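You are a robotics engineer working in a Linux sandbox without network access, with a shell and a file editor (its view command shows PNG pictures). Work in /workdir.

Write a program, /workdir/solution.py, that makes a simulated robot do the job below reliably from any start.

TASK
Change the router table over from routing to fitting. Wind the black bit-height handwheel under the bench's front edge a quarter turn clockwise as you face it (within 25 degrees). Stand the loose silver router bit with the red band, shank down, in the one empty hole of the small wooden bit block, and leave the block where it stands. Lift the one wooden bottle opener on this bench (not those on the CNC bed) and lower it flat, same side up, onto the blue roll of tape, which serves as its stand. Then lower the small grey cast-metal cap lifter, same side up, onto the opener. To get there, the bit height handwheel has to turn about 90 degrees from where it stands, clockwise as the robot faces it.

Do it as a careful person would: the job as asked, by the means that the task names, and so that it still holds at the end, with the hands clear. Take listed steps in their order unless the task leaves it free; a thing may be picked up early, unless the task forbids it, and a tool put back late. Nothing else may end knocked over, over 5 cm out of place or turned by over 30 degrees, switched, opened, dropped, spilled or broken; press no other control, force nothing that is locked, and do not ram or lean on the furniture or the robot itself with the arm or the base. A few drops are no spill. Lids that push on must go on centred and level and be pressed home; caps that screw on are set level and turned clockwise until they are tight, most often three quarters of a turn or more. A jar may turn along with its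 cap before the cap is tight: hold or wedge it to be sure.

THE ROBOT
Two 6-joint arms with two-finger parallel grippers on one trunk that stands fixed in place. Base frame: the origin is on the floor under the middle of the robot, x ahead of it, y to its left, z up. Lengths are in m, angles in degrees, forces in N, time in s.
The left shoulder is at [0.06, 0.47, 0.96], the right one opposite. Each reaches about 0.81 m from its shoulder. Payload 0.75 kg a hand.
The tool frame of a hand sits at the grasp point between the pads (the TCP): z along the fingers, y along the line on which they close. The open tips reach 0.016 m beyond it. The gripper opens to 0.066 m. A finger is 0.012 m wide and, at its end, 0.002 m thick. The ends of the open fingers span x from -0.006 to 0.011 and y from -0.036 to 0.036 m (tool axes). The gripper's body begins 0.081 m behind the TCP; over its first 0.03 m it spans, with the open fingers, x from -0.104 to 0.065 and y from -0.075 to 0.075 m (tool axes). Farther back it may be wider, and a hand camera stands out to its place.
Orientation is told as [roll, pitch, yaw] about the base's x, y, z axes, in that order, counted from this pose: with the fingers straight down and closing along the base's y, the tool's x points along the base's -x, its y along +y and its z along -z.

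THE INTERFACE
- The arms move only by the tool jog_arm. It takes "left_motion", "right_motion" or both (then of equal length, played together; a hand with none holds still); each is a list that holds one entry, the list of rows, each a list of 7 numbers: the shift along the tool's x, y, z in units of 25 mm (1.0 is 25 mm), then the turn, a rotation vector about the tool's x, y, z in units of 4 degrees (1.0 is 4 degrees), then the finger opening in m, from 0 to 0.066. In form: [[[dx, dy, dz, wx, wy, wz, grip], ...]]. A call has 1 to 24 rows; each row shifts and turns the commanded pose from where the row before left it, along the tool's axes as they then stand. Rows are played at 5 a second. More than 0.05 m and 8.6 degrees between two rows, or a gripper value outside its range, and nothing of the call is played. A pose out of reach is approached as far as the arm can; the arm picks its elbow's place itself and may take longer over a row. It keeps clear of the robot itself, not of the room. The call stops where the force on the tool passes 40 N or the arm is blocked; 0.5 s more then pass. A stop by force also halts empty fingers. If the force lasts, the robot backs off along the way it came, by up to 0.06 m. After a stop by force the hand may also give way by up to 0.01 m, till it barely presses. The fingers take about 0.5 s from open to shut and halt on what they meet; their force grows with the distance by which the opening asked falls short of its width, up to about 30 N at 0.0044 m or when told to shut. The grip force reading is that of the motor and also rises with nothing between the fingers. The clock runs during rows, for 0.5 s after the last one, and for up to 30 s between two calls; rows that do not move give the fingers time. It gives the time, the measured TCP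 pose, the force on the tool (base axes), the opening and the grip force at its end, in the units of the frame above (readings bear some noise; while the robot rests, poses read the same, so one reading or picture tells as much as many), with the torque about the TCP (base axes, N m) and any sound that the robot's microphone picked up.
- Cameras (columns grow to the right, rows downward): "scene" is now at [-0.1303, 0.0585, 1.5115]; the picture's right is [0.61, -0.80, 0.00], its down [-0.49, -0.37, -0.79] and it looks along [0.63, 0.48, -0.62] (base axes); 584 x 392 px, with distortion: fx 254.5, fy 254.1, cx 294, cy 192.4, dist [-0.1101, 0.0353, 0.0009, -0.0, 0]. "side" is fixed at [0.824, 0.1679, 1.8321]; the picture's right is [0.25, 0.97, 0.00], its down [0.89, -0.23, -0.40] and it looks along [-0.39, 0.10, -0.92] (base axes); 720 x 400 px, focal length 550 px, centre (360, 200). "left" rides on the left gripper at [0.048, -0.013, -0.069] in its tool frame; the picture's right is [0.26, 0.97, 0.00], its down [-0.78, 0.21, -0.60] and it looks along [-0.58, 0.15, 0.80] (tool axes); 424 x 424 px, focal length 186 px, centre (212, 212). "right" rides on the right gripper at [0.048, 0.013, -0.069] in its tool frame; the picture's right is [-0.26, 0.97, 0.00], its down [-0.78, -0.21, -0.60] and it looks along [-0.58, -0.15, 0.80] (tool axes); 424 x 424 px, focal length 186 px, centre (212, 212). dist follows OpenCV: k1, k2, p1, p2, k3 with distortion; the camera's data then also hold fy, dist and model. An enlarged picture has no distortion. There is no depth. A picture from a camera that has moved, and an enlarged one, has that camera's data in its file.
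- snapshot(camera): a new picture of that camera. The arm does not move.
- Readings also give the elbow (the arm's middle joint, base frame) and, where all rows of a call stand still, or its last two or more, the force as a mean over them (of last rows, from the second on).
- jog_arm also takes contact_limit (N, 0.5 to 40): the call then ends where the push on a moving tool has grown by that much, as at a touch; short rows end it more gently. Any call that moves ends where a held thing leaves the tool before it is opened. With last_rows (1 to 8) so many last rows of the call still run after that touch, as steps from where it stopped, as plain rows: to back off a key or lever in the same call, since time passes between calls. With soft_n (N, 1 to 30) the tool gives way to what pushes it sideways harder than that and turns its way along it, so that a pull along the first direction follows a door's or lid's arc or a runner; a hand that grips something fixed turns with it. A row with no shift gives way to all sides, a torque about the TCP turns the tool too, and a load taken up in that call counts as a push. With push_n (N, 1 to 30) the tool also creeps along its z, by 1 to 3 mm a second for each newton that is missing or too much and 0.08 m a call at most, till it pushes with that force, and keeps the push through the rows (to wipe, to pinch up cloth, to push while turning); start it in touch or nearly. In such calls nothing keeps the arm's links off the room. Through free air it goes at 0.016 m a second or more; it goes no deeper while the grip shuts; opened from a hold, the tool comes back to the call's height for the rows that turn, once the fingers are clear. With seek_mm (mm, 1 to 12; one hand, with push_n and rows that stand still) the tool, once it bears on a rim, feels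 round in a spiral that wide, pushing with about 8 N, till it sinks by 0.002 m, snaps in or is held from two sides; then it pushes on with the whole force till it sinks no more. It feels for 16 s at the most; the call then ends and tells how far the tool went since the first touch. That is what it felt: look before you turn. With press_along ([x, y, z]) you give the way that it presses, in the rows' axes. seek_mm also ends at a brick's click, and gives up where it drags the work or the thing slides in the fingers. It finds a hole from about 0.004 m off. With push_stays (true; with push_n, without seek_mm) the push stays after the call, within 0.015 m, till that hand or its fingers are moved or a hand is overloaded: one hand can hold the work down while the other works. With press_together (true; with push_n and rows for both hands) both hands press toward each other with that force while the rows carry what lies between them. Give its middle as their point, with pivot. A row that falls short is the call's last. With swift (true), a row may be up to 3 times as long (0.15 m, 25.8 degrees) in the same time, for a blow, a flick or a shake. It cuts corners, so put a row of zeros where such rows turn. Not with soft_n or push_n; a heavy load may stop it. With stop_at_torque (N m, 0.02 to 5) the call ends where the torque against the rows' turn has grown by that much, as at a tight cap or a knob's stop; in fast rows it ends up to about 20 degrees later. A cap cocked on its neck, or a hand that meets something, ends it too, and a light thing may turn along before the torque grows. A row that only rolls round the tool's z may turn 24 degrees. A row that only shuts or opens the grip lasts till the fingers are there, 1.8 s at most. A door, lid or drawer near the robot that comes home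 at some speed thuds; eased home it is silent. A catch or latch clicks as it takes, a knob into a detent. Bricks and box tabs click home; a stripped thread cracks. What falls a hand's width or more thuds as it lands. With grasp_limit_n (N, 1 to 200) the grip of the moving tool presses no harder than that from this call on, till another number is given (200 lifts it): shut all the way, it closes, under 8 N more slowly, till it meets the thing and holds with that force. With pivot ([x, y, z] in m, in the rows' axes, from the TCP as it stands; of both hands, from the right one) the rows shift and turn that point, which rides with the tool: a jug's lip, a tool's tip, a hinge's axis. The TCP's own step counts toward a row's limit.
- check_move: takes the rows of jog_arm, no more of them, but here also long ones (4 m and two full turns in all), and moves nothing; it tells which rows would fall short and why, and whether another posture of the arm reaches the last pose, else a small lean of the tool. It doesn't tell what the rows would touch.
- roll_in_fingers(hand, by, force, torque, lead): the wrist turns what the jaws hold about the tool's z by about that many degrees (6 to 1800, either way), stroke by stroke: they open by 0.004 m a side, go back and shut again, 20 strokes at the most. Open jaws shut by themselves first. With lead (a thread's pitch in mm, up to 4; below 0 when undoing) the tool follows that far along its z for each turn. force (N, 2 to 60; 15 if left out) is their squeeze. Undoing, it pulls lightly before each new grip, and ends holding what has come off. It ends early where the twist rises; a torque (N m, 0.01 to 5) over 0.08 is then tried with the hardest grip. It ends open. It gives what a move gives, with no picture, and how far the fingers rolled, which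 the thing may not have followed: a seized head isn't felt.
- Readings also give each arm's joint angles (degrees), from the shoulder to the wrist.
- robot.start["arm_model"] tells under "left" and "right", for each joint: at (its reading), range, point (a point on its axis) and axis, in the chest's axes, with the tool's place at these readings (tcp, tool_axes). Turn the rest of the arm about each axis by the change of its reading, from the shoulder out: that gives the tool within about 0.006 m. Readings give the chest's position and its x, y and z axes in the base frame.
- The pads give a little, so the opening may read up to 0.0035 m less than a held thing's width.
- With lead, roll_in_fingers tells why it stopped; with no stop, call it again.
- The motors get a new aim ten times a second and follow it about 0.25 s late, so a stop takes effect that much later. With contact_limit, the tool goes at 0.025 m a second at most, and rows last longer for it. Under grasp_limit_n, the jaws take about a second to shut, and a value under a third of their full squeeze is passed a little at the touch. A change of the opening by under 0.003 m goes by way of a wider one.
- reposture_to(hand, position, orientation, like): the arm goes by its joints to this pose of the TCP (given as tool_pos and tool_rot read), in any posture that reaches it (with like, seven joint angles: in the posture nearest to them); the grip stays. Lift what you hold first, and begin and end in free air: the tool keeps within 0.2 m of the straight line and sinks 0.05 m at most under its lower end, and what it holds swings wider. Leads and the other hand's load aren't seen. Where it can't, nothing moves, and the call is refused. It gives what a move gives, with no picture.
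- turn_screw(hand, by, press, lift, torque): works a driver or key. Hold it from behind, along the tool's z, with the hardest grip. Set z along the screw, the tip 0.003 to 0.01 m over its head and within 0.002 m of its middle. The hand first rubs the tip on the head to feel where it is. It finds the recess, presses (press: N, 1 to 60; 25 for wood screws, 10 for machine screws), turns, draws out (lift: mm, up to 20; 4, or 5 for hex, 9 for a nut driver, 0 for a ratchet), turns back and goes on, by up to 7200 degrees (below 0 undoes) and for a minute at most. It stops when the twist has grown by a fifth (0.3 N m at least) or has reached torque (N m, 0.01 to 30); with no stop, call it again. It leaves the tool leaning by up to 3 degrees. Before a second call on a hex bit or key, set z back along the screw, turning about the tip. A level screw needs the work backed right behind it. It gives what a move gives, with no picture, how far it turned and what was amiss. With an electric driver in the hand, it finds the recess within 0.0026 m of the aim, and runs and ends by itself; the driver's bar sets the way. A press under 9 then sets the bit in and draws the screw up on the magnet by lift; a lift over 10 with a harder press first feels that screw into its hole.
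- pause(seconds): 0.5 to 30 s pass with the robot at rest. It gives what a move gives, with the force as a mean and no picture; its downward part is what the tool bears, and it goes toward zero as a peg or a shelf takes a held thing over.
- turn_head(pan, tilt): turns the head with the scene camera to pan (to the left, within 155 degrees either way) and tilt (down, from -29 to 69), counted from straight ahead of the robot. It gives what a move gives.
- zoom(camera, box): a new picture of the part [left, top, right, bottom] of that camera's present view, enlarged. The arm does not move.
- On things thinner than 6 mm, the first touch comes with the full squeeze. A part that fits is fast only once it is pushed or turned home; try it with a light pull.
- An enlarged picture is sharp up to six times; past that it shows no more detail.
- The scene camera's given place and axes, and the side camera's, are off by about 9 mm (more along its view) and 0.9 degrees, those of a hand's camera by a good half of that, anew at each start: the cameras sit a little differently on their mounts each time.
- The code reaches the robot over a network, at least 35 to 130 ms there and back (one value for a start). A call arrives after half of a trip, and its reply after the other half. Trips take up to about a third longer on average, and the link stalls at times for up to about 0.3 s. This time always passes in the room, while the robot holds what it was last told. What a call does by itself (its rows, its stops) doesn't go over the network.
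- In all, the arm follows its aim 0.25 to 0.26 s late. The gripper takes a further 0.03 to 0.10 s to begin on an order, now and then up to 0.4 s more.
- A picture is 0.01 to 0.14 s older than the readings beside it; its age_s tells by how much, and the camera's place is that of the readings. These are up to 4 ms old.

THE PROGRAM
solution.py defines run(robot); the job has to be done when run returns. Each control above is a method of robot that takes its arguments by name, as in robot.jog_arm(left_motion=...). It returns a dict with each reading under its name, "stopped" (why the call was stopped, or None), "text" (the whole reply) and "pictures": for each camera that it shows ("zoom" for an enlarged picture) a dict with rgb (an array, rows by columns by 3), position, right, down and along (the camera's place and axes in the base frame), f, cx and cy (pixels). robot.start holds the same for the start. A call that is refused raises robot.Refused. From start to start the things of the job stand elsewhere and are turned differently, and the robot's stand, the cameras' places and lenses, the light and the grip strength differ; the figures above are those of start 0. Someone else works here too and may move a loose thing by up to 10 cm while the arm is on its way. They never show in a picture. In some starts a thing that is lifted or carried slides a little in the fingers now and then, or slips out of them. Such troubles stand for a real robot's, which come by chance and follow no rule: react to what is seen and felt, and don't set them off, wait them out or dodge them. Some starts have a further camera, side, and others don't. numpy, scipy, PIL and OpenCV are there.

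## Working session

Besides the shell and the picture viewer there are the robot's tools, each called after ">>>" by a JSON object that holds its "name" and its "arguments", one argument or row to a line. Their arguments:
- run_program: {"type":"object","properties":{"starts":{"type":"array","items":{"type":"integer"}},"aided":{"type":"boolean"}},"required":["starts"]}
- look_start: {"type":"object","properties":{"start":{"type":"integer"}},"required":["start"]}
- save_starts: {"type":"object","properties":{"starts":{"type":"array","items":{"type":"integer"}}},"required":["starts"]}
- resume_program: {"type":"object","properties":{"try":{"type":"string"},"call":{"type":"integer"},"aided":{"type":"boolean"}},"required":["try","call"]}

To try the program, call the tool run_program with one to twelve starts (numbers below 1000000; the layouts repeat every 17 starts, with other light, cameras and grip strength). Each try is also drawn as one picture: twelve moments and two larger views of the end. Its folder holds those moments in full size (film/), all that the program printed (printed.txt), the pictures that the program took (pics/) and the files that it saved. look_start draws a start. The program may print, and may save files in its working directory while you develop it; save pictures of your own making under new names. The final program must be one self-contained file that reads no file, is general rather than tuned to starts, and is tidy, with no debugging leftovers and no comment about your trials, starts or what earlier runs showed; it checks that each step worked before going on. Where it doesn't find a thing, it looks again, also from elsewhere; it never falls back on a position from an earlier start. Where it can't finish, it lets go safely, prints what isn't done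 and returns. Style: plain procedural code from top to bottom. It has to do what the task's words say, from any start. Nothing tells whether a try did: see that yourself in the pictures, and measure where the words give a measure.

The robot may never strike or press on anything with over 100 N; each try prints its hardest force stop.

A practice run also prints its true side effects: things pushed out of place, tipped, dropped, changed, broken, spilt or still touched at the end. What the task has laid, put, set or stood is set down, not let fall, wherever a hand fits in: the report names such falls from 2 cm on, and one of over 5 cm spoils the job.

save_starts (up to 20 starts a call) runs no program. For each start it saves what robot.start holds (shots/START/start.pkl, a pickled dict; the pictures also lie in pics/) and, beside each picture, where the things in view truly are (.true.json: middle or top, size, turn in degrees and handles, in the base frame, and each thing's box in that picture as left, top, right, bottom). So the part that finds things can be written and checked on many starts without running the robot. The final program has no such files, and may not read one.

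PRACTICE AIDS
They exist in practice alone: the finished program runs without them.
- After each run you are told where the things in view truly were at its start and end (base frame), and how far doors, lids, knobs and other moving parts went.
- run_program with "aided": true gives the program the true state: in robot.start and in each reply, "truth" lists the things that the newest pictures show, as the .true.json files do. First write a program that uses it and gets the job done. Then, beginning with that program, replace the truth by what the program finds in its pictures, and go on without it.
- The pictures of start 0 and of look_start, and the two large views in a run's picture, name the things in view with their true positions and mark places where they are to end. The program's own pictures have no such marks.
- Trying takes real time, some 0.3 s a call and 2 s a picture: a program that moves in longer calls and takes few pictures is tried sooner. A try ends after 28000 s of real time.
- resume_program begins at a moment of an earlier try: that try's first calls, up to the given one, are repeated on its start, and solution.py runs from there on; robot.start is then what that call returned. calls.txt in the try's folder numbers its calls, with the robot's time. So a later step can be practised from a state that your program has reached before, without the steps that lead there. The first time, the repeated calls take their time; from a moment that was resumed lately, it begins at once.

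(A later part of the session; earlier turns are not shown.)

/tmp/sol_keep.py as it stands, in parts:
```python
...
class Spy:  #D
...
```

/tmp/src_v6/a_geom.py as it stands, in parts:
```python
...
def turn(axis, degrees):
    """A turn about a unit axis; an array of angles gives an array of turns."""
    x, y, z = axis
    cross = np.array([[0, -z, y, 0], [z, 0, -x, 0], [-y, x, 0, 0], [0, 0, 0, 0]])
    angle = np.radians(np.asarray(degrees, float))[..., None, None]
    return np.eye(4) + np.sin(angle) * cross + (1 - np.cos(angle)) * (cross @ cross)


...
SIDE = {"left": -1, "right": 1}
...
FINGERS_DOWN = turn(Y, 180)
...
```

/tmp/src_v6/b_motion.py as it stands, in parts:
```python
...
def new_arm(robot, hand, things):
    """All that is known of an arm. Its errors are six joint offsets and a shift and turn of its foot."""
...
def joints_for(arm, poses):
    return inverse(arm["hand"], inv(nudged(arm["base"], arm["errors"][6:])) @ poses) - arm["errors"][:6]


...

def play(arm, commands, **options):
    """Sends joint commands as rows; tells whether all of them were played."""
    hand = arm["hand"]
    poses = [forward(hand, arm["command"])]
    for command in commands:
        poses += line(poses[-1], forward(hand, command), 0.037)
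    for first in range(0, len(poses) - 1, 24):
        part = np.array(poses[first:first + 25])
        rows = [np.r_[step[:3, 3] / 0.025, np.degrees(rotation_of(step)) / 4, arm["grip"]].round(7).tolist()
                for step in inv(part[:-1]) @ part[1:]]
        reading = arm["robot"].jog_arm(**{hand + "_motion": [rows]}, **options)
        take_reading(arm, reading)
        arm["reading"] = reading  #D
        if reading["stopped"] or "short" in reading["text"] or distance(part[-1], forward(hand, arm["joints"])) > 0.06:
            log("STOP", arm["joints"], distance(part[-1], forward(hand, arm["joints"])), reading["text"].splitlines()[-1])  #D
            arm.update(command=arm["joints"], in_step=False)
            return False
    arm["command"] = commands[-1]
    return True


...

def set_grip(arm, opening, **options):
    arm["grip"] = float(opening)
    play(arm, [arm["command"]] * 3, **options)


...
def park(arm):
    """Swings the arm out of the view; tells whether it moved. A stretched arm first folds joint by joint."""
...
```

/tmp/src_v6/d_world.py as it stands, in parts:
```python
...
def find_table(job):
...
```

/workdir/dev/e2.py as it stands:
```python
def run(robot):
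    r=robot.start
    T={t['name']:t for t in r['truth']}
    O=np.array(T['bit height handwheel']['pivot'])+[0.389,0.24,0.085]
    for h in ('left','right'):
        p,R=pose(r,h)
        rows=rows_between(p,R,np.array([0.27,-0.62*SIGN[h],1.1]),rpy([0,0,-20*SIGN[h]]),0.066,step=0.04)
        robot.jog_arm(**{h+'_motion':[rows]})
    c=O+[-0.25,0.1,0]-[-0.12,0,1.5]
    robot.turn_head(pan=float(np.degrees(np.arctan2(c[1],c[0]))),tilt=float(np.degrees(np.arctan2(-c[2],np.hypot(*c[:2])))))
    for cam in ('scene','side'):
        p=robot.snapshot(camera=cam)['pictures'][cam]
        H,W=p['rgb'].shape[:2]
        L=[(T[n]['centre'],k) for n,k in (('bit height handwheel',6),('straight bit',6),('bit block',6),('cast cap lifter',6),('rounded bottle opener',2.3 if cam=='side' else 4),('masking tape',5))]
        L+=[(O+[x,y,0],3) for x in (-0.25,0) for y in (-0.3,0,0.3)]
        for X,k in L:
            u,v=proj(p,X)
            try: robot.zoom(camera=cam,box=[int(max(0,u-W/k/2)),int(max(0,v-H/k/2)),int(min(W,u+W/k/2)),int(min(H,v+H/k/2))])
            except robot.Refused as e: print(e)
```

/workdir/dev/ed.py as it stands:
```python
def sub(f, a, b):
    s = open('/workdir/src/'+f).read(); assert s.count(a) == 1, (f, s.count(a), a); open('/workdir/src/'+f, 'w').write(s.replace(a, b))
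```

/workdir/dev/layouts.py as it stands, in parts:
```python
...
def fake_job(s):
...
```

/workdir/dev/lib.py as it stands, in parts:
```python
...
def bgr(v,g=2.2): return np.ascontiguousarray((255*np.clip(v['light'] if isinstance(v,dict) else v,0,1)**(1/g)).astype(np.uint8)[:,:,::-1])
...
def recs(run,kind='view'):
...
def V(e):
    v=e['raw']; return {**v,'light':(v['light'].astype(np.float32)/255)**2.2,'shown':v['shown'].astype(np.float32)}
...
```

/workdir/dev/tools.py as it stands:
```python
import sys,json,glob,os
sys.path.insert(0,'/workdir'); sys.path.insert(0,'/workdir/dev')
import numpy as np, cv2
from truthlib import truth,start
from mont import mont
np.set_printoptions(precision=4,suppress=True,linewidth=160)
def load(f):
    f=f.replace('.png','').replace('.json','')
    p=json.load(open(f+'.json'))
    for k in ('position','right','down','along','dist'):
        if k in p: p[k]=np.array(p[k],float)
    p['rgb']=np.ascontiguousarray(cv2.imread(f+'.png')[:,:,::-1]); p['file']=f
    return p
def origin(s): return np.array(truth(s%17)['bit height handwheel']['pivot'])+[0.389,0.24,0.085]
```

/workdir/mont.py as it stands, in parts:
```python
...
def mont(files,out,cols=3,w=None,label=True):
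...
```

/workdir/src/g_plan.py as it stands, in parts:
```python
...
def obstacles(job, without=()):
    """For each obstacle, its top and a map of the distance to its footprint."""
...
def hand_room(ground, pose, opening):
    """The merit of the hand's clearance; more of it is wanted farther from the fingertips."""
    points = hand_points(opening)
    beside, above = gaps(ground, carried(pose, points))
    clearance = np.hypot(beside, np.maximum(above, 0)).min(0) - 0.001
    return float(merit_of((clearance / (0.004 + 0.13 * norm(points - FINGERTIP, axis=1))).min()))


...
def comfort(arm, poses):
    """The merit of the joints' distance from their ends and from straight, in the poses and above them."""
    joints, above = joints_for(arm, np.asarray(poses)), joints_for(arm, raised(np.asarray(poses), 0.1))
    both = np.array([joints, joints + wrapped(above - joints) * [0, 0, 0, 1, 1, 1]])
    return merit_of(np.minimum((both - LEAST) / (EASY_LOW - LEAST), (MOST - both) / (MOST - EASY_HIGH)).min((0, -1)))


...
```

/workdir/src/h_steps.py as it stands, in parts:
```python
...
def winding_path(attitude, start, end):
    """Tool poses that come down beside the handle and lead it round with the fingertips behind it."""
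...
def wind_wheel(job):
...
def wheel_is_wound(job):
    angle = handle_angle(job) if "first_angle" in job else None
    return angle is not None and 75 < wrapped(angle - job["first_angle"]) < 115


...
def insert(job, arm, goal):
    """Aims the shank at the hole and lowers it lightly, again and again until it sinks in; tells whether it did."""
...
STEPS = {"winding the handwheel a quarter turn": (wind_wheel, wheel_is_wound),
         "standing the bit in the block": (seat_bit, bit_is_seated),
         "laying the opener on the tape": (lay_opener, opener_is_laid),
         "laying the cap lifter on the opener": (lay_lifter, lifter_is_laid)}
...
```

```bash
cd /workdir; grep "PLAN\|things\|STOP\|SOUND\|gripped\|lifted\|support" runs/029_start2002/log.txt | cut -c1-260 | head -50; echo; grep "PLAN\|things\|STOP\|SOUND\|gripped\|lifted\|support" runs/029_start777779/log.txt | cut -c1-260 | tail -16 | head -9
```

```text
  41   56.7 things {'opener': (-0.3003, 0.4565, 0.0, 179), 'block': (-0.2552, -0.02, 0.0, -90), 'lifter': (-0.2086, 0.124, 0.0, -171), 'bit': (-0.3037, 0.0629, 0.0, 4), 'tape': (-0.1835, 0.2648, 0.0, 1)} missing []
  69  106.4 things {'opener': (-0.3003, 0.4565, 0.0, 179), 'block': (-0.2552, -0.02, 0.0, -90), 'lifter': (-0.2086, 0.124, 0.0, -171), 'bit': (-0.3037, 0.0627, 0.0, 4), 'tape': (-0.1843, 0.2647, 0.0, 1)} missing []
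  69  106.4 PLAN bit carry 0.6999 right (0, -45, 0) [-0.235 -0.2    0.   ] 60 [0.97 0.95 1.  ]
  81  134.3 gripped bit 0.0082 28.1
  85  137.4 lifted bit 0.0082 4.5473
 106  165.6 things {'opener': (-0.3003, 0.4565, 0.0, 179), 'block': (-0.2552, -0.02, 0.0, -90), 'lifter': (-0.2086, 0.124, 0.0, -171), 'bit': (-0.2321, -0.2058, 0.0, 57), 'tape': (-0.1841, 0.2646, 0.0, 0)} missing ['lifter']
 106  165.6 PLAN bit place 0.9885 right (0, 32, 0) [-0.2522 -0.0529  0.0469] 45 [1.   0.99 1.  ]
 115  182.7 gripped bit 0.0082 28.0
 119  186.1 lifted bit 0.0082 0.895
 122  194.5 support moved [-0.0018 -0.0023  0.    ]
 161  232.7 things {'opener': (-0.3003, 0.4565, 0.0, 179), 'block': (-0.2534, -0.0206, 0.0, -89), 'lifter': (-0.2086, 0.124, 0.0, -171), 'tape': (-0.1843, 0.2647, 0.0, 0)} missing ['lifter']
 169  232.7 things {'opener': (-0.3003, 0.4565, 0.0, 179), 'block': (-0.2535, -0.0205, 0.0, -89), 'lifter': (-0.2086, 0.124, 0.0, -171), 'tape': (-0.1841, 0.2646, 0.0, 0)} missing ['lifter']
 169  232.7 PLAN opener swivel 0.1686 left (0, 0, 0) [-0.3089  0.4917  0.    ] -151 [1.   0.93 0.98]
 178  256.1 gripped opener 0.0496 28.1
 191  274.4 things {'opener': (-0.3096, 0.4924, 0.0, -152), 'block': (-0.2535, -0.0205, 0.0, -89), 'lifter': (-0.2086, 0.124, 0.0, -171), 'tape': (-0.1843, 0.2647, 0.0, 0)} missing ['lifter']
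 191  274.4 PLAN opener place 0.3934 left (0, -30, 0) [-0.1843  0.2647  0.025 ] -2 [0.83 0.79 1.  ]
 201  296.5 gripped opener 0.0502 28.2
 205  300.1 lifted opener 0.0498 3.7768
 218  316.6 things {'opener': (-0.3061, 0.494, 0.0, -152), 'block': (-0.2535, -0.0205, 0.0, -89), 'lifter': (-0.2086, 0.124, 0.0, -171), 'tape': (-0.1841, 0.2646, 0.0, 0)} missing ['lifter']
 218  316.6 PLAN opener place 0.1368 left (0, -28, 0) [-0.1841  0.2646  0.025 ] -2 [0.89 0.79 1.  ]
 227  336.9 gripped opener 0.05 27.5
 231  340.5 lifted opener 0.05 0.5151
 236  351.2 support moved [ 99.8151 -60.9793   0.    ]
 255  380.3 things {'opener': (-0.307, 0.4943, 0.0, -153), 'block': (-0.2535, -0.0205, 0.0, -89), 'lifter': (-0.2086, 0.124, 0.0, -171), 'tape': (-0.1204, 0.2106, 0.0, 0)} missing ['lifter']
 262  380.3 things {'opener': (-0.307, 0.4943, 0.0, -153), 'block': (-0.2535, -0.0205, 0.0, -89), 'lifter': (-0.2086, 0.124, 0.0, -171), 'tape': (-0.1202, 0.2107, 0.0, 0)} missing ['lifter']
 262  380.3 PLAN opener swivel 0.2358 left (180, 0, 0) [-0.3135  0.5046  0.    ] -143 [1.   0.93 0.98]
 271  400.8 gripped opener 0.0496 28.0
 284  414.9 things {'opener': (-0.3143, 0.5067, 0.0, -143), 'block': (-0.2535, -0.0205, 0.0, -89), 'lifter': (-0.2086, 0.124, 0.0, -171), 'tape': (-0.1202, 0.2107, 0.0, 1)} missing ['lifter']
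 284  414.9 PLAN opener place 0.3714 left (0, -32, 0) [-0.1202  0.2107  0.025 ] -33 [1.   0.79 1.  ]
 295  438.3 gripped opener 0.05 27.8
 299  441.8 lifted opener 0.05 0.4781
 300  445.3 STOP [ 22.1044  38.4289  53.6454  14.9895  92.5204 -86.8469] 0.2284 stopped in row 13 (left hand): the held thing left the tool; the commanded pose is now the measured one
 311  453.7 things {'opener': (-0.2776, 0.4742, 0.0, -132), 'block': (-0.2535, -0.0205, 0.0, -89), 'lifter': (-0.2086, 0.124, 0.0, -171), 'tape': (-0.1202, 0.2107, 0.0, 1)} missing ['lifter']
 318  453.7 things {'opener': (-0.2776, 0.4742, 0.0, -132), 'block': (-0.2535, -0.0205, 0.0, -89), 'lifter': (-0.2086, 0.124, 0.0, -171), 'tape': (-0.1202, 0.2107, 0.0, 0)} missing ['lifter']
 318  453.7 PLAN opener place 0.125 left (0, -32, 0) [-0.1202  0.2107  0.025 ] -32 [1.   0.79 1.  ]
 327  477.1 gripped opener 0.0502 27.4
 331  480.6 lifted opener 0.0502 0.9079
 334  488.6 support moved [-0.0965  0.1537  0.    ]
 355  509.6 things {'opener': (-0.1203, 0.2112, 0.025, -32), 'block': (-0.2535, -0.0205, 0.0, -89), 'lifter': (-0.2086, 0.124, 0.0, -171), 'tape': (-0.1203, 0.2108, 0.0, 0)} missing ['tape', 'lifter']
 399  550.1 things {'opener': (-0.1204, 0.2112, 0.025, -32), 'block': (-0.2535, -0.0205, 0.0, -89), 'lifter': (-0.0797, -0.116, 0.0, 0), 'tape': (-0.1203, 0.2108, 0.0, 0)} missing ['tape']
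 399  550.1 PLAN lifter place 0.4704 right (0, -35, 0) [-0.1204  0.2112  0.044 ] 40 [0.84 1.   1.  ]
 459  614.6 things {'opener': (-0.1203, 0.2112, 0.025, -32), 'block': (-0.2535, -0.0205, 0.0, -89), 'tape': (-0.1203, 0.2108, 0.0, 0)} missing ['tape', 'lifter']
 514  677.0 things {'opener': (-0.1203, 0.2112, 0.025, -32), 'block': (-0.2535, -0.0205, 0.0, -89), 'tape': (-0.1203, 0.2108, 0.0, 0)} missing ['tape', 'lifter']
 572  740.4 things {'opener': (-0.1204, 0.2112, 0.025, -32), 'block': (-0.2535, -0.0205, 0.0, -89), 'tape': (-0.1203, 0.2108, 0.0, 0)} missing ['tape', 'lifter']
 626  803.7 things {'opener': (-0.1204, 0.2112, 0.025, -32), 'block': (-0.2535, -0.0205, 0.0, -89), 'tape': (-0.1203, 0.2108, 0.0, 0)} missing ['tape', 'lifter']
 670  858.6 things {'opener': (-0.1203, 0.2112, 0.025, -32), 'block': (-0.2535, -0.0205, 0.0, -89), 'tape': (-0.1203, 0.2108, 0.0, 0), 'lifter': (-0.0791, -0.1161, 0.0, -1)} missing ['tape']
 725  914.6 things {'opener': (-0.1204, 0.2112, 0.025, -32), 'block': (-0.2535, -0.0205, 0.0, -89), 'tape': (-0.1203, 0.2108, 0.0, 0), 'lifter': (-0.0791, -0.1161, 0.0, -1)} missing ['tape', 'lifter']
 779  977.5 things {'opener': (-0.1203, 0.2112, 0.025, -32), 'block': (-0.2535, -0.0205, 0.0, -89), 'tape': (-0.1203, 0.2108, 0.0, 0), 'lifter': (-0.0791, -0.1161, 0.0, -1)} missing ['tape', 'lifter']
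 826 1032.6 things {'opener': (-0.1204, 0.2112, 0.025, -32), 'block': (-0.2535, -0.0205, 0.0, -89), 'tape': (-0.1203, 0.2108, 0.0, 0), 'lifter': (-0.0791, -0.1158, 0.0, -1)} missing ['tape']
 826 1032.6 PLAN lifter place 0.2387 right (0, -35, 0) [-0.1204  0.2112  0.044 ] 39 [0.86 1.   1.  ]

 138  202.9 PLAN opener place 0.585 left (0, -32, 0) [-0.1842  0.2643  0.025 ] -40 [1.   0.79 1.  ]
 156  248.0 gripped opener 0.0502 29.4
 160  251.6 lifted opener 0.0499 0.7756
 163  256.8 support moved [0. 0. 0.]
 179  274.6 things {'tape': (-0.1842, 0.2643, 0.0, -1), 'opener': (-0.1843, 0.2625, 0.025, -40), 'block': (-0.2564, -0.0205, 0.0, -91), 'lifter': (-0.158, 0.0583, 0.0, -7)} missing ['tape']
 185  274.6 things {'tape': (-0.1842, 0.2643, 0.0, -1), 'opener': (-0.1844, 0.2625, 0.025, -40), 'block': (-0.2564, -0.0205, 0.0, -91), 'lifter': (-0.158, 0.0583, 0.0, -7)} missing ['tape']
 191  274.6 things {'tape': (-0.1842, 0.2643, 0.0, -1), 'opener': (-0.1844, 0.2624, 0.025, -40), 'block': (-0.2564, -0.0205, 0.0, -91), 'lifter': (-0.158, 0.0583, 0.0, -7)} missing ['tape']
 197  274.6 things {'tape': (-0.1842, 0.2643, 0.0, -1), 'opener': (-0.1844, 0.2624, 0.025, -40), 'block': (-0.2564, -0.0205, 0.0, -91), 'lifter': (-0.158, 0.0583, 0.0, -7)} missing ['tape']
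 203  274.6 things {'tape': (-0.1842, 0.2643, 0.0, -1), 'opener': (-0.1844, 0.2624, 0.025, -40), 'block': (-0.2564, -0.0205, 0.0, -91), 'lifter': (-0.158, 0.0583, 0.0, -7)} missing ['tape']
```

```bash
cd /workdir; ls runs/029_start777780 runs/029_start2002; sed -n 34,38p runs/029_start777780/calls.txt | cut -c1-300; echo; awk '$1>=218 && $1<=250' runs/029_start2002/log.txt | cut -c1-200
```

```text
runs/029_start2002:
calls.txt
film
film.png
log.txt
pics
printed.txt
rec.pkl
solution.py

runs/029_start777780:
calls.txt
film
film.png
log.txt
pics
printed.txt
rec.pkl
solution.py
34 48.6 s snapshot
35 52.1 s jog_arm
36 53.5 s jog_arm
37 56.1 s jog_arm
38 59.1 s jog_arm

 218  316.6   match lifter 0.43 1.0 [ 2.2395 -0.2573  0.    ] [  0.      0.    -16.193]
 218  316.6   match lifter 0.37 1.0 [ 2.9373 -2.1105  0.    ] [0.   0.   7.76]
 218  316.6   match lifter 0.46 1.0 [ 8.1133 -2.0495  0.    ] [0.    0.    4.335]
 218  316.6   match lifter 0.31 1.0 [4.2786 1.657  0.    ] [0.     0.     0.2923]
 218  316.6   match lifter 0.3 1.0 [5.3673 1.0309 0.    ] [ 0.      0.     -1.0161]
 218  316.6   match lifter 0.38 1.0 [ 4.8405 -1.207   0.    ] [ 0.      0.     -0.1439]
 218  316.6   match lifter 0.32 1.0 [6.7475 0.9007 0.    ] [0.     0.     5.4079]
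 218  316.6 things {'opener': (-0.3061, 0.494, 0.0, -152), 'block': (-0.2535, -0.0205, 0.0, -89), 'lifter': (-0.2086, 0.124, 0.0, -171), 'tape': (-0.1841, 0.2646, 0.0, 0)} missing ['lifter']
 218  316.6 PLAN opener place 0.1368 left (0, -28, 0) [-0.1841  0.2646  0.025 ] -2 [0.89 0.79 1.  ]
 221  329.5   move left [-0.2083  0.5452  0.0644] miss [-0.0131  0.2051 -0.1796] [-0.0819  0.3124 -0.2524]
 223  330.6   look left 62 0.9821 [ 0.0873 -0.3127 -0.288 ] [-0.0136  0.0023 -0.0429]
 224  330.6   match opener 0.78 1.0 [ 0.7496 -0.9203  0.    ] [ 0.      0.     -0.2791]
 225  333.1   move left [-0.2177  0.5384  0.0424] miss [-0.1009 -0.0049  1.1001] [-0.0819  0.3124 -0.2524]
 226  335.5   move left [-0.2177  0.5384  0.0194] miss [0.2368 0.0016 0.3659] [-0.0819  0.3124 -0.2524]
 227  336.9 gripped opener 0.05 27.5
 228  339.4   move left [-0.2179  0.5374  0.0459] miss [ 1.3922  0.6867 -1.8401] [-0.0819  0.3124 -0.2524]
 231  340.5   match opener 0.94 1.0 [3.709  1.1556 0.1253] [ 0.0691 -0.1661  0.1394]
 231  340.5 lifted opener 0.05 0.5151
 234  351.2   match tape 0.0 0.0 [0. 0. 0.] [0. 0. 0.]
 235  351.2   candidate tape 0.193 [-0.085   0.2025] 0
 236  351.2   match tape 0.98 1.0 [0.6944 1.119  0.    ] [0.     0.     0.3056]
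 236  351.2 support moved [ 99.8151 -60.9793   0.    ]
 241  362.9   match opener 0.94 1.0 [ 0.2041 -0.7171 -6.6205] [ 0.9342 -1.9055  0.4477]
 242  365.1   move left [-0.2204  0.5365  0.0297] miss [-0.2786  0.8549 -0.1729] [-0.0819  0.3124 -0.2524]
 243  367.3   move left [-0.2204  0.5365  0.0197] miss [-0.7973  0.7897  3.4457] [-0.0819  0.3124 -0.2524]
 245  371.1   move left [-0.2209  0.5371  0.0492] miss [-1.3118  0.8801  1.6514] [-0.0819  0.3124 -0.2524]
 248  380.3   match tape 0.23 0.54 [-10.726    5.5488   0.    ] [0.     0.     0.3208]
 249  380.3   match opener 0.91 1.0 [-1.6039  1.1732  0.    ] [ 0.      0.     -0.0165]
 250  380.3   match block 0.84 1.0 [-0.0091  0.0082  0.    ] [ 0.      0.     -0.0155]
```

View /workdir/runs/029_start2002/film.png

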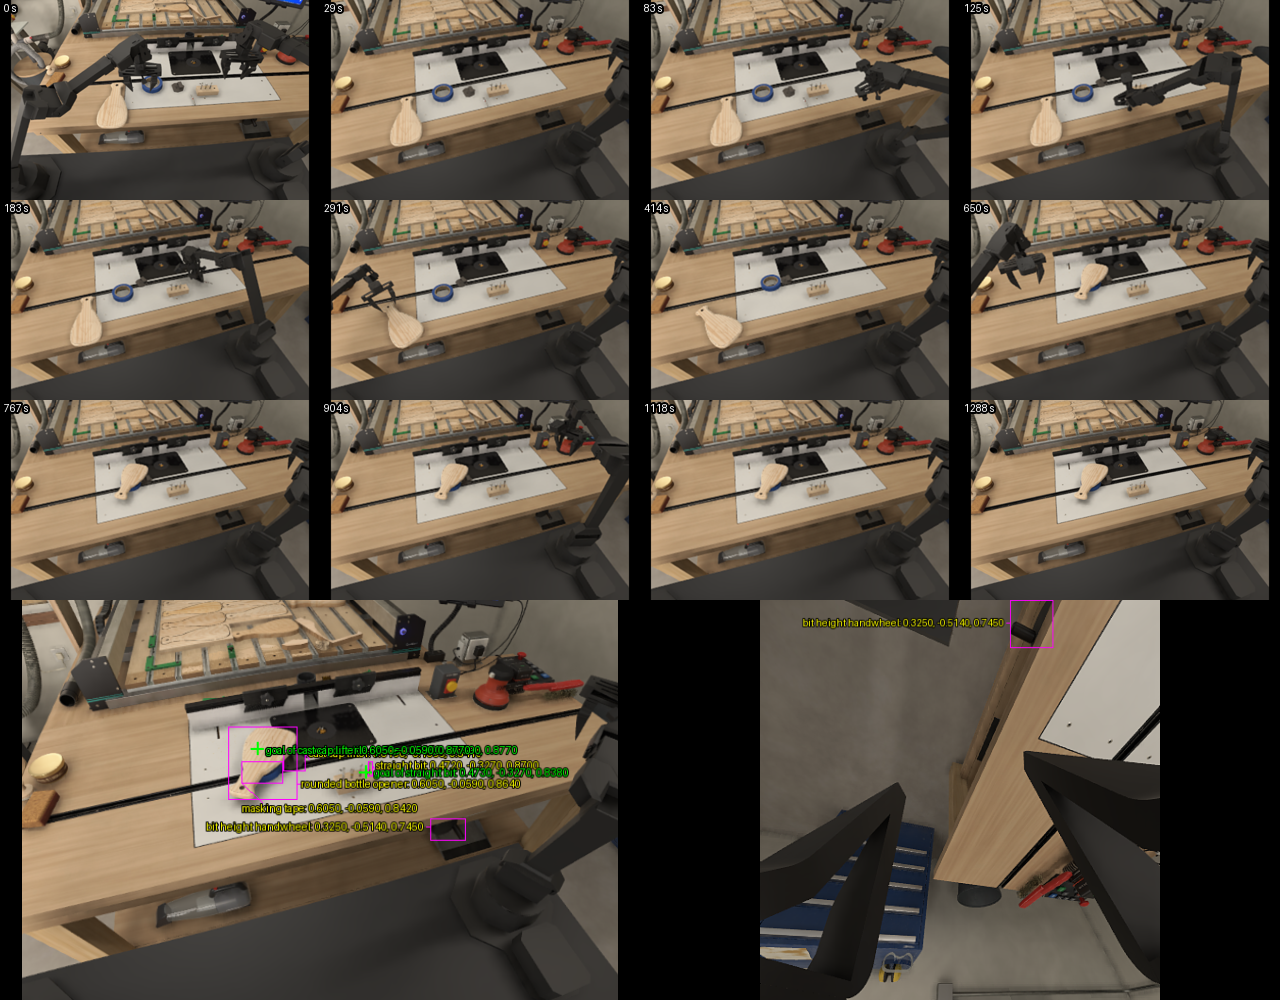

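```bash
cd /workdir; ls runs/029_start2002/pics | awk -F_ '$1>=226 && $1<=250' | head -30; ls runs/029_start2002/pics | sed -n 1,5p; sed -n 228,247p runs/029_start2002/calls.txt; cat dev/sh.py
```

```text
227_left.json
227_left.png
228_zoom.json
228_zoom.png
236_left.json
236_left.png
237_zoom.json
237_zoom.png
242_zoom.json
242_zoom.png
243_zoom.json
243_zoom.png
244_zoom.json
244_zoom.png
245_zoom.json
245_zoom.png
248_zoom.json
248_zoom.png
249_zoom.json
249_zoom.png
250_zoom.json
250_zoom.png
000_left.json
000_left.png
000_right.json
000_right.png
000_scene.json
228 339.4 s jog_arm
229 340.5 s pause
230 340.6 s snapshot
231 340.7 s zoom
232 346.4 s jog_arm
233 351.2 s jog_arm
234 351.3 s zoom
235 351.4 s zoom
236 351.6 s zoom
237 357.2 s jog_arm
238 361.8 s jog_arm
239 362.9 s pause
240 362.9 s snapshot
241 363.1 s zoom
242 365.1 s jog_arm
243 367.3 s jog_arm
244 368.7 s jog_arm
245 371.1 s jog_arm
246 376.6 s jog_arm
247 380.3 s jog_arm
from lib import *
import fnmatch
# sh.py runs cols width tagpattern...
R=recs(sys.argv[1]); ims=[]
for e in R:
    if any(fnmatch.fnmatch(e['tag'],p) for p in sys.argv[4:]):
        im=bgr(V(e)); cv2.putText(im,e['run'][9:]+' %d '%e['call']+e['tag'],(5,15),0,0.5,(0,0,255),1); ims.append(im)
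print(len(ims)); mont(ims[:48],'v/a.png',int(sys.argv[2]),int(sys.argv[3]))
```

```bash
cd /workdir; python3 - <<'E'
import sys; sys.path.insert(0,'dev')
from lib import *
fs=[f for f in sorted(glob.glob('runs/029_start2002/pics/*.png')) if 236<=int(os.path.basename(f).split('_')[0])<=256]
print(fs)
R=recs('029_start2002')
ims=[]
for e in R:
    if 224<=e['call']<=254 and ('lifter' not in e['tag'] and 'block' not in e['tag']):
        im=bgr(V(e)); cv2.putText(im,'%d '%e['call']+e['tag'],(5,15),0,0.5,(0,0,255),1); ims.append(im)
mont(ims[:9],'v/a.png',3,480)
E
```

```text
['runs/029_start2002/pics/236_left.png', 'runs/029_start2002/pics/237_zoom.png', 'runs/029_start2002/pics/242_zoom.png', 'runs/029_start2002/pics/243_zoom.png', 'runs/029_start2002/pics/244_zoom.png', 'runs/029_start2002/pics/245_zoom.png', 'runs/029_start2002/pics/248_zoom.png', 'runs/029_start2002/pics/249_zoom.png', 'runs/029_start2002/pics/250_zoom.png', 'runs/029_start2002/pics/251_zoom.png']
```

View /workdir/v/a.png

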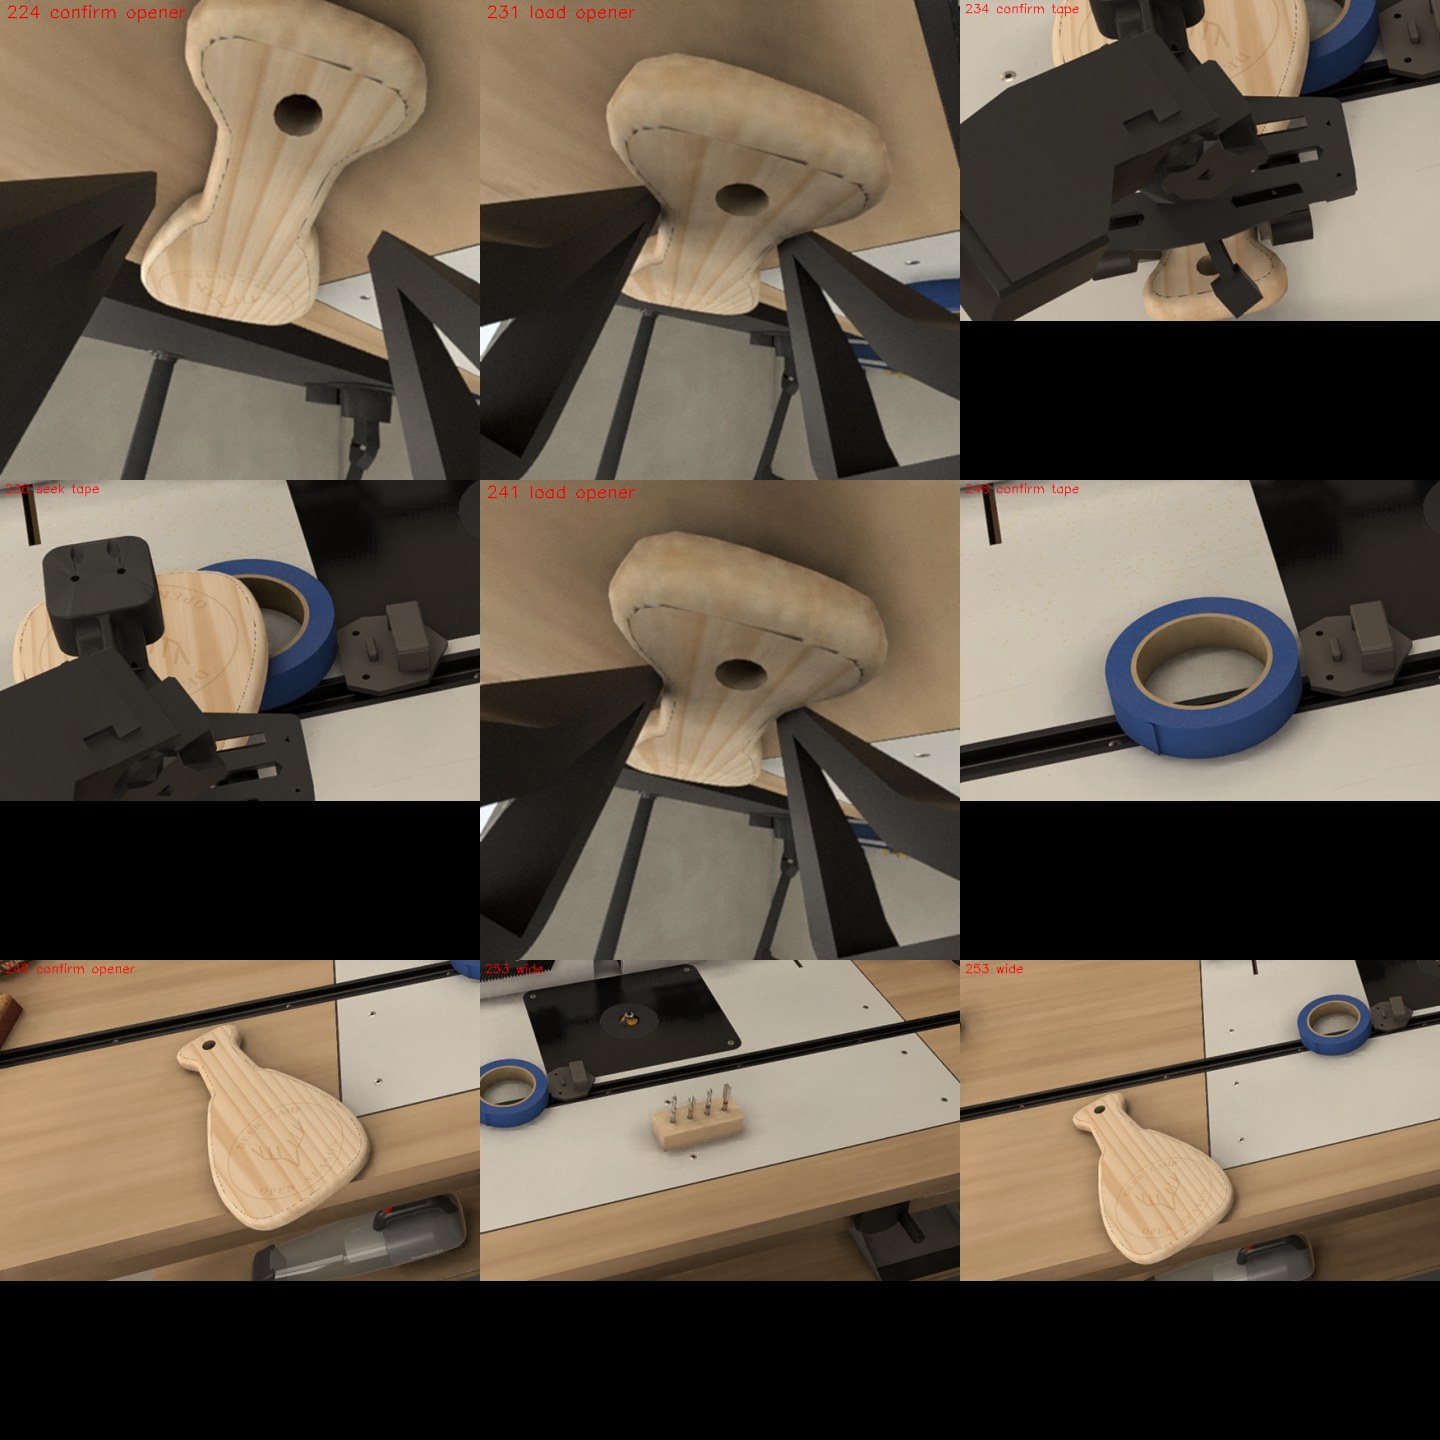

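```bash
cd /workdir/dev; python3 - <<'E'
from ed import sub
sub('b_motion.py','reading["text"].splitlines()[-1])  #D','[l for l in reading["text"].splitlines() if not l.startswith(("left_", "right_", "time_s", "chest", "head"))])  #D')
sub('b_motion.py','def play(arm, commands, **options):','def play(arm, commands):')
sub('b_motion.py','[rows]}, **options)','[rows]})')
sub('b_motion.py','def set_grip(arm, opening, **options):','def set_grip(arm, opening):')
sub('b_motion.py','* 3, **options)','* 3)')
E
cat > e22.py <<'E'

def run(robot):
    robot = Spy(robot)
    job = dict(robot=robot, things={}, tried=[], undone=list(STEPS))
    job["arms"] = [new_arm(robot, hand, job["things"]) for hand in SIDE]
    for arm in job["arms"]: park(arm)
    find_table(job); wind_wheel(job); print(wheel_is_wound(job))
E
cd ..; ./build.sh dev/e22.py
```

```text
1665 solution.py
```

>>> {"name": "run_program", "arguments": {
  "starts": [777780],
  "aided": true
}}

```text
start 777780: the program ran to its end; ended at 60 s after 32 calls; force stops 0; side effects: none; picture: runs/030_start777780/film.png
truly, at the start (base frame, m): bit height handwheel middle [0.325, -0.51, 0.749], turned to -0.0 degrees (shut 0.0, open 360.0); straight bit middle [0.422, -0.207, 0.834], turned 90.0 degrees; fourth bit hole top [0.47, -0.326, 0.838], turned 0.0 degrees; rounded bottle opener middle [0.425, 0.187, 0.839], turned 179.0 degrees; masking tape middle [0.541, -0.005, 0.842], turned -90.0 degrees; cast cap lifter middle [0.516, -0.146, 0.841], turned -171.0 degrees; v-groove bit middle [0.47, -0.278, 0.869], turned 0.0 degrees; ball-nose bit middle [0.47, -0.302, 0.871], turned 0.0 degrees; end mill middle [0.47, -0.254, 0.871], turned 0.0 degrees; bit block middle [0.47, -0.29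, 0.845], turned -90.0 degrees
truly, at the end (base frame, m): bit height handwheel middle [0.325, -0.51, 0.749], turned to -0.0 degrees (shut 0.0, open 360.0); straight bit middle [0.422, -0.207, 0.834], turned 90.0 degrees; fourth bit hole top [0.47, -0.326, 0.838], turned 0.0 degrees; rounded bottle opener middle [0.425, 0.187, 0.839], turned 179.0 degrees; masking tape middle [0.541, -0.005, 0.842], turned -90.0 degrees; cast cap lifter middle [0.516, -0.146, 0.841], turned -171.0 degrees
truly, parts that move: bit height handwheel turns from 0 (shut) to 360 (open) degrees: -0 at the start, -0 to -0 on the way, -0 at the end; round-over bit turns from 0 (shut) to 360 (open) degrees: 0 at the start, 0 to 0 on the way, 0 at the end; infeed featherboard knob turns from 0 (shut) to 180 (open) degrees: 0 at the start, 0 to 0 on the way, 0 at the end; infeed featherboard slides from 0 (shut) to 22 (open) mm: 0 at the start, 0 to 0 on the way, 0 at the end; router switch turns from 0 (shut) to 30 (open) degrees: -0 at the start, -0 to -0 on the way, -0 at the end; router fence slides from 0 (shut) to 113 (open) mm: 0 at the start, 0 to 0 on the way, 0 at the end; guide bearing turns from 0 (shut) to 360 (open) degrees: 0 at the start, 0 to 0 on the way, 0 at the end
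False
```

```bash
cd /workdir; cut -c1-400 runs/030*/log.txt; python3 dev/tilts.py 2>&1 | tail -30 | cut -c1-250; cat dev/tilts.py
```

```text
  11   17.6 head 0.9595 [ 0.0124 -0.0092 -0.0138  0.0075 -0.0075  0.0062]
  12   17.6 wheel 0 0.9786
  12   17.6 plan wheel -0.3216 (np.int64(1), array([  0,  -5, 195]))
  16   25.9   mounting right 0.91 [ 0.0078  0.0063 -0.0047  0.0062  0.0014  0.0017]
  16   25.9   mounting right 0.91 [ 0.0078  0.0063 -0.0047  0.0062  0.0014  0.0017]
  16   25.9 mount right 0.91
  18   27.4   look right 140 0.9429 [-20.3534   6.5557   0.7832] [ 1.622  -0.2013 -2.9854]
  21   32.7   look right 269 0.7244 [1.0797 0.8653 0.1526] [-0.0759 -0.0948 -0.0207]
  25   43.1   look right 83 1.0 [ 0.8135 -0.7567  1.0039] [ 0.0121 -0.0754  0.0557]
  26   46.6   move right [-0.448  -0.2177 -0.01  ] miss [1.3442 0.129  0.698 ] [0. 0. 0.]
  27   48.0 STOP [ -3.781   -0.6499 151.3717  -1.6175  23.8196 158.9807] 0.0174 ["right hand out of reach, approached as far as the arm can: row 4 (row 4: the arm would meet the robot's body; short by 0.004 m and 0.0 degrees)", "right joints allow a turn about the tool's z of: [0.0, -320.0]"]
  28   50.6   move right [-0.4466 -0.2183  0.0109] miss [-2.2865  0.1572 -2.019 ] [0. 0. 0.]
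  32   59.7 wheel 0 0.9664
(0, -32, 0) 0.9/29 0.6/24 0.7/24 0.6/27 0.6/32 0.9/32 0.5/27 0.9/27 1.0/32 0.5/33 0.8/32 4.2/33 1.3/33 0.6/33 4.1/22 0.8/29
(0, -30, 0) 0.6/23 1.2/33 2.2/32 1.2/33 1.7/27 0.6/31 0.6/20 1.2/28 2.0/32 3.8/28 1.2/33
(0, -28, 0) 0.5/28 1.0/27 1.0/33 0.5/26 1.8/32 0.6/20 0.9/28 3.1/29 1.0/22 0.5/25 0.8/32 1.2/32 1.9/33 1.1/28 0.7/26 0.7/32 0.6/29 1.9/32 1.5/33 0.6/32 0.5/27
(0, -28, 4) 1.1/24
(0, -26, 0) 2.4/32
(0, -26, 4) 6.0/24
(0, -24, -4) 0.8/29
(0, -24, 0) 3.8/23
(0, -24, 4) 3.1/29
(0, -22, -4) 6.3/28 0.6/28
(0, -22, 0) 0.6/32 0.7/33 6.4/24 6.0/23 5.6/23
17 opener [0.0, 0.08, 2.0]@213.6(opener)
23 opener [-0.02, -0.076, -1.0]@211.1(opener)
1001 opener [0.015, 0.093, -1.0]@243.9(opener)
1004 lifter [0.092, -0.007, -1.0]@131.4(bit)
1005 opener [0.054, -0.008, -5.0]@235.0(opener)
18 lifter [-0.079, 0.031, 3.0]@135.9(bit)
19 opener [0.058, -0.007, -6.0]@204.5(opener)
2002 tape [0.063, -0.054, -1.0]@380.3(opener)
2002 lifter [0.129, -0.24, 171.0]@550.1(opener)
50000 opener [0.052, -0.004, 4.0]@218.3(opener)
50002 opener [-0.0, 0.078, 1.0]@248.7(opener)
50003 opener [0.012, 0.089, 0.0]@226.0(opener)
777779 lifter [0.054, -0.063, -4.0]@129.9(bit)
import glob,re,numpy as np,collections
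D=collections.defaultdict(list); moves=[]
for f in sorted(glob.glob('/workdir/runs/02[1-9]*/log.txt')+glob.glob('/workdir/runs/0[3-9]*/log.txt')):
    first=None; touched=set(); seen=set(); last=''
    for l in open(f):
        if 'PLAN' in l: last=l.split()[3]
        if 'PLAN opener' in l: tag=eval(re.search(r'\(.*?\)',l).group())
        if 'gripped' in l: touched.add(l.split()[3]); F=float(l.split()[5])
        if 'lifted opener' in l and float(l.split()[4])>.01: D[tag].append('%.1f/%d'%(float(l.split()[5]),F))
        if ' things ' in l:
            t=eval(re.search(r'\{.*\}',l).group()); first=first or t
            for k in t:
                d=np.subtract(t[k],first.get(k,t[k]))
                if k not in touched|seen and np.hypot(*d[:2])>.015: seen.add(k); moves.append('%s %s %s@%s(%s)'%(f.split('/')[-2][9:],k,d[[0,1,3]].round(3).tolist(),l.split()[1],last))
for k in sorted(D): print(k,*D[k])
print(*moves,sep='\n')
```

```bash
cd /workdir; grep -h "plan wheel" runs/02[3-9]*/log.txt | cut -c13- | sort | uniq -c | sort -k4 -n | head -12; cat dev/layouts.py | head -30; cat > dev/w13.py <<'E'
from layouts import *
job=fake_job(int(sys.argv[1])); ground=obstacles(job)
angles = np.array(list(itertools.product(range(-30, 31, 10), range(-40, 11, 5), range(0, 360, 15))))
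paths = np.array([winding_path(turn(X, roll) @ turn(Y, lean) @ turn(Z, yaw) @ FINGERS_DOWN, 0, 92) for roll, lean, yaw in angles])
o=[]
for arm in job['arms']:
    ease=comfort(arm,paths).min(1)
    for i in np.nonzero(ease>-1)[0]:
        r=min(hand_room(ground, pose, 0.004) for pose in paths[i, 1::5]); o.append((min(r,ease[i]),arm['hand'],angles[i],round(ease[i],2),round(r,2),joints_for(arm,paths[i,1]).round()))
o.sort(key=lambda a:-a[0])
for a in o[:24]: print(*a[1:])
E
OMP_NUM_THREADS=1 python3 dev/w13.py 13
```

```text
      4 plan wheel -0.3216 (np.int64(1), array([  0,  -5, 195]))
      2 plan wheel 0.0126 (np.int64(1), array([  0,   0, 180]))
      1 plan wheel 0.035 (np.int64(1), array([-20, -10,   0]))
      1 plan wheel 0.2758 (np.int64(1), array([-20, -10,   0]))
      1 plan wheel 0.3258 (np.int64(1), array([-10, -10,   0]))
      1 plan wheel 0.326 (np.int64(1), array([-10, -10,   0]))
      1 plan wheel 0.4897 (np.int64(1), array([  0, -15,   0]))
      1 plan wheel 0.5978 (np.int64(1), array([  0, -15,   0]))
      1 plan wheel 0.6432 (np.int64(1), array([-10, -15,   0]))
      1 plan wheel 0.8187 (np.int64(1), array([-20, -15,   0]))
      1 plan wheel 0.8302 (np.int64(1), array([-20, -20,   0]))
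      1 plan wheel 0.8833 (np.int64(0), array([-20, -20,   0]))
from lib import *
def fake_job(s):
    O=origin(s); t=truth(s)
    class Rb: pass
    rb=Rb(); rb.start=start(s)
    job=dict(robot=rb,arms=[new_arm(rb,h,{}) for h in SIDE],base=rigid(-O),things={},tried=[])
    for a in job['arms']: a['base']=job['base']; a['joints']=PARKED.copy(); a['command']=PARKED.copy()
    for k in SOLIDS:
        a=t.get(NAMES[k])
        job['things'][k]=rigid((np.array(a['centre'])-O)*[1,1,0])@turn(Z,a['yaw']-(90 if k=='bit' else 0)) if a else rigid((-0.255,-0.02,0))@turn(Z,-90)
    return job
right [ 30 -15   0] 0.56 0.56 [-35.  14. 151.  63.  38. -89.]
right [ 20 -15 345] 0.36 0.37 [-27.   9. 154.  65.  27. -71.]
right [ 20 -15   0] 0.36 0.59 [-27.   9. 154.  65.  27. -86.]
right [ 10 -10   0] 0.42 0.36 [-16.   5. 153.  41.  19. -54.]
right [ 20 -10   0] 0.55 0.36 [-25.   9. 151.  51.  29. -71.]
right [-30 -10   0] 0.38 0.34 [ 25.  13. 151. -62.  36.  80.]
right [ 30 -10   0] 0.71 0.34 [-33.  15. 147.  54.  39. -79.]
right [-20 -10   0] 0.32 0.36 [ 16.   8. 153. -59.  26.  69.]
right [ 10 -15 345] 0.17 0.53 [-17.   5. 157.  63.  15. -62.]
right [ 10 -15   0] 0.16 0.67 [-17.   5. 157.  63.  15. -77.]
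right [-30 -15   0] 0.14 0.56 [ 27.  13. 154. -73.  35.  92.]
right [-20 -15   0] 0.06 0.59 [ 17.   7. 157. -75.  24.  87.]
right [-20 -15  15] 0.05 0.37 [ 18.   8. 157. -75.  24.  72.]
right [ 20 -20   0] 0.1 0.03 [ -29.    9.  157.   81.   27. -103.]
right [ 30 -20   0] 0.38 0.03 [ -37.   15.  154.   73.   37. -101.]
right [ 10 -15  15] 0.16 0.02 [-17.   4. 157.  63.  15. -92.]
right [  0  -5 195] 0.34 -0.15 [ -5.   5. 152.   1.  19. 159.]
right [-30 -20   0] -0.17 0.03 [ 28.  14. 158. -85.  35. 105.]
right [ 10 -20   0] -0.22 0.03 [ -19.    5.  160.   94.   15. -109.]
right [  0 -10   0] -0.23 0.44 [ -5.   4. 154.   4.  12.  -9.]
right [ 10 -20  45] -0.25 -0.1 [ -18.    4.  160.   95.   15. -154.]
right [  0 -10 270] -0.25 -0.03 [ -6.   4. 155.   5.  12.  79.]
right [ 10 -15 330] 0.17 -0.26 [-18.   5. 157.  64.  15. -47.]
right [  0 -10  90] -0.29 -0.03 [ -4.   3. 155.   4.  12. -98.]
```

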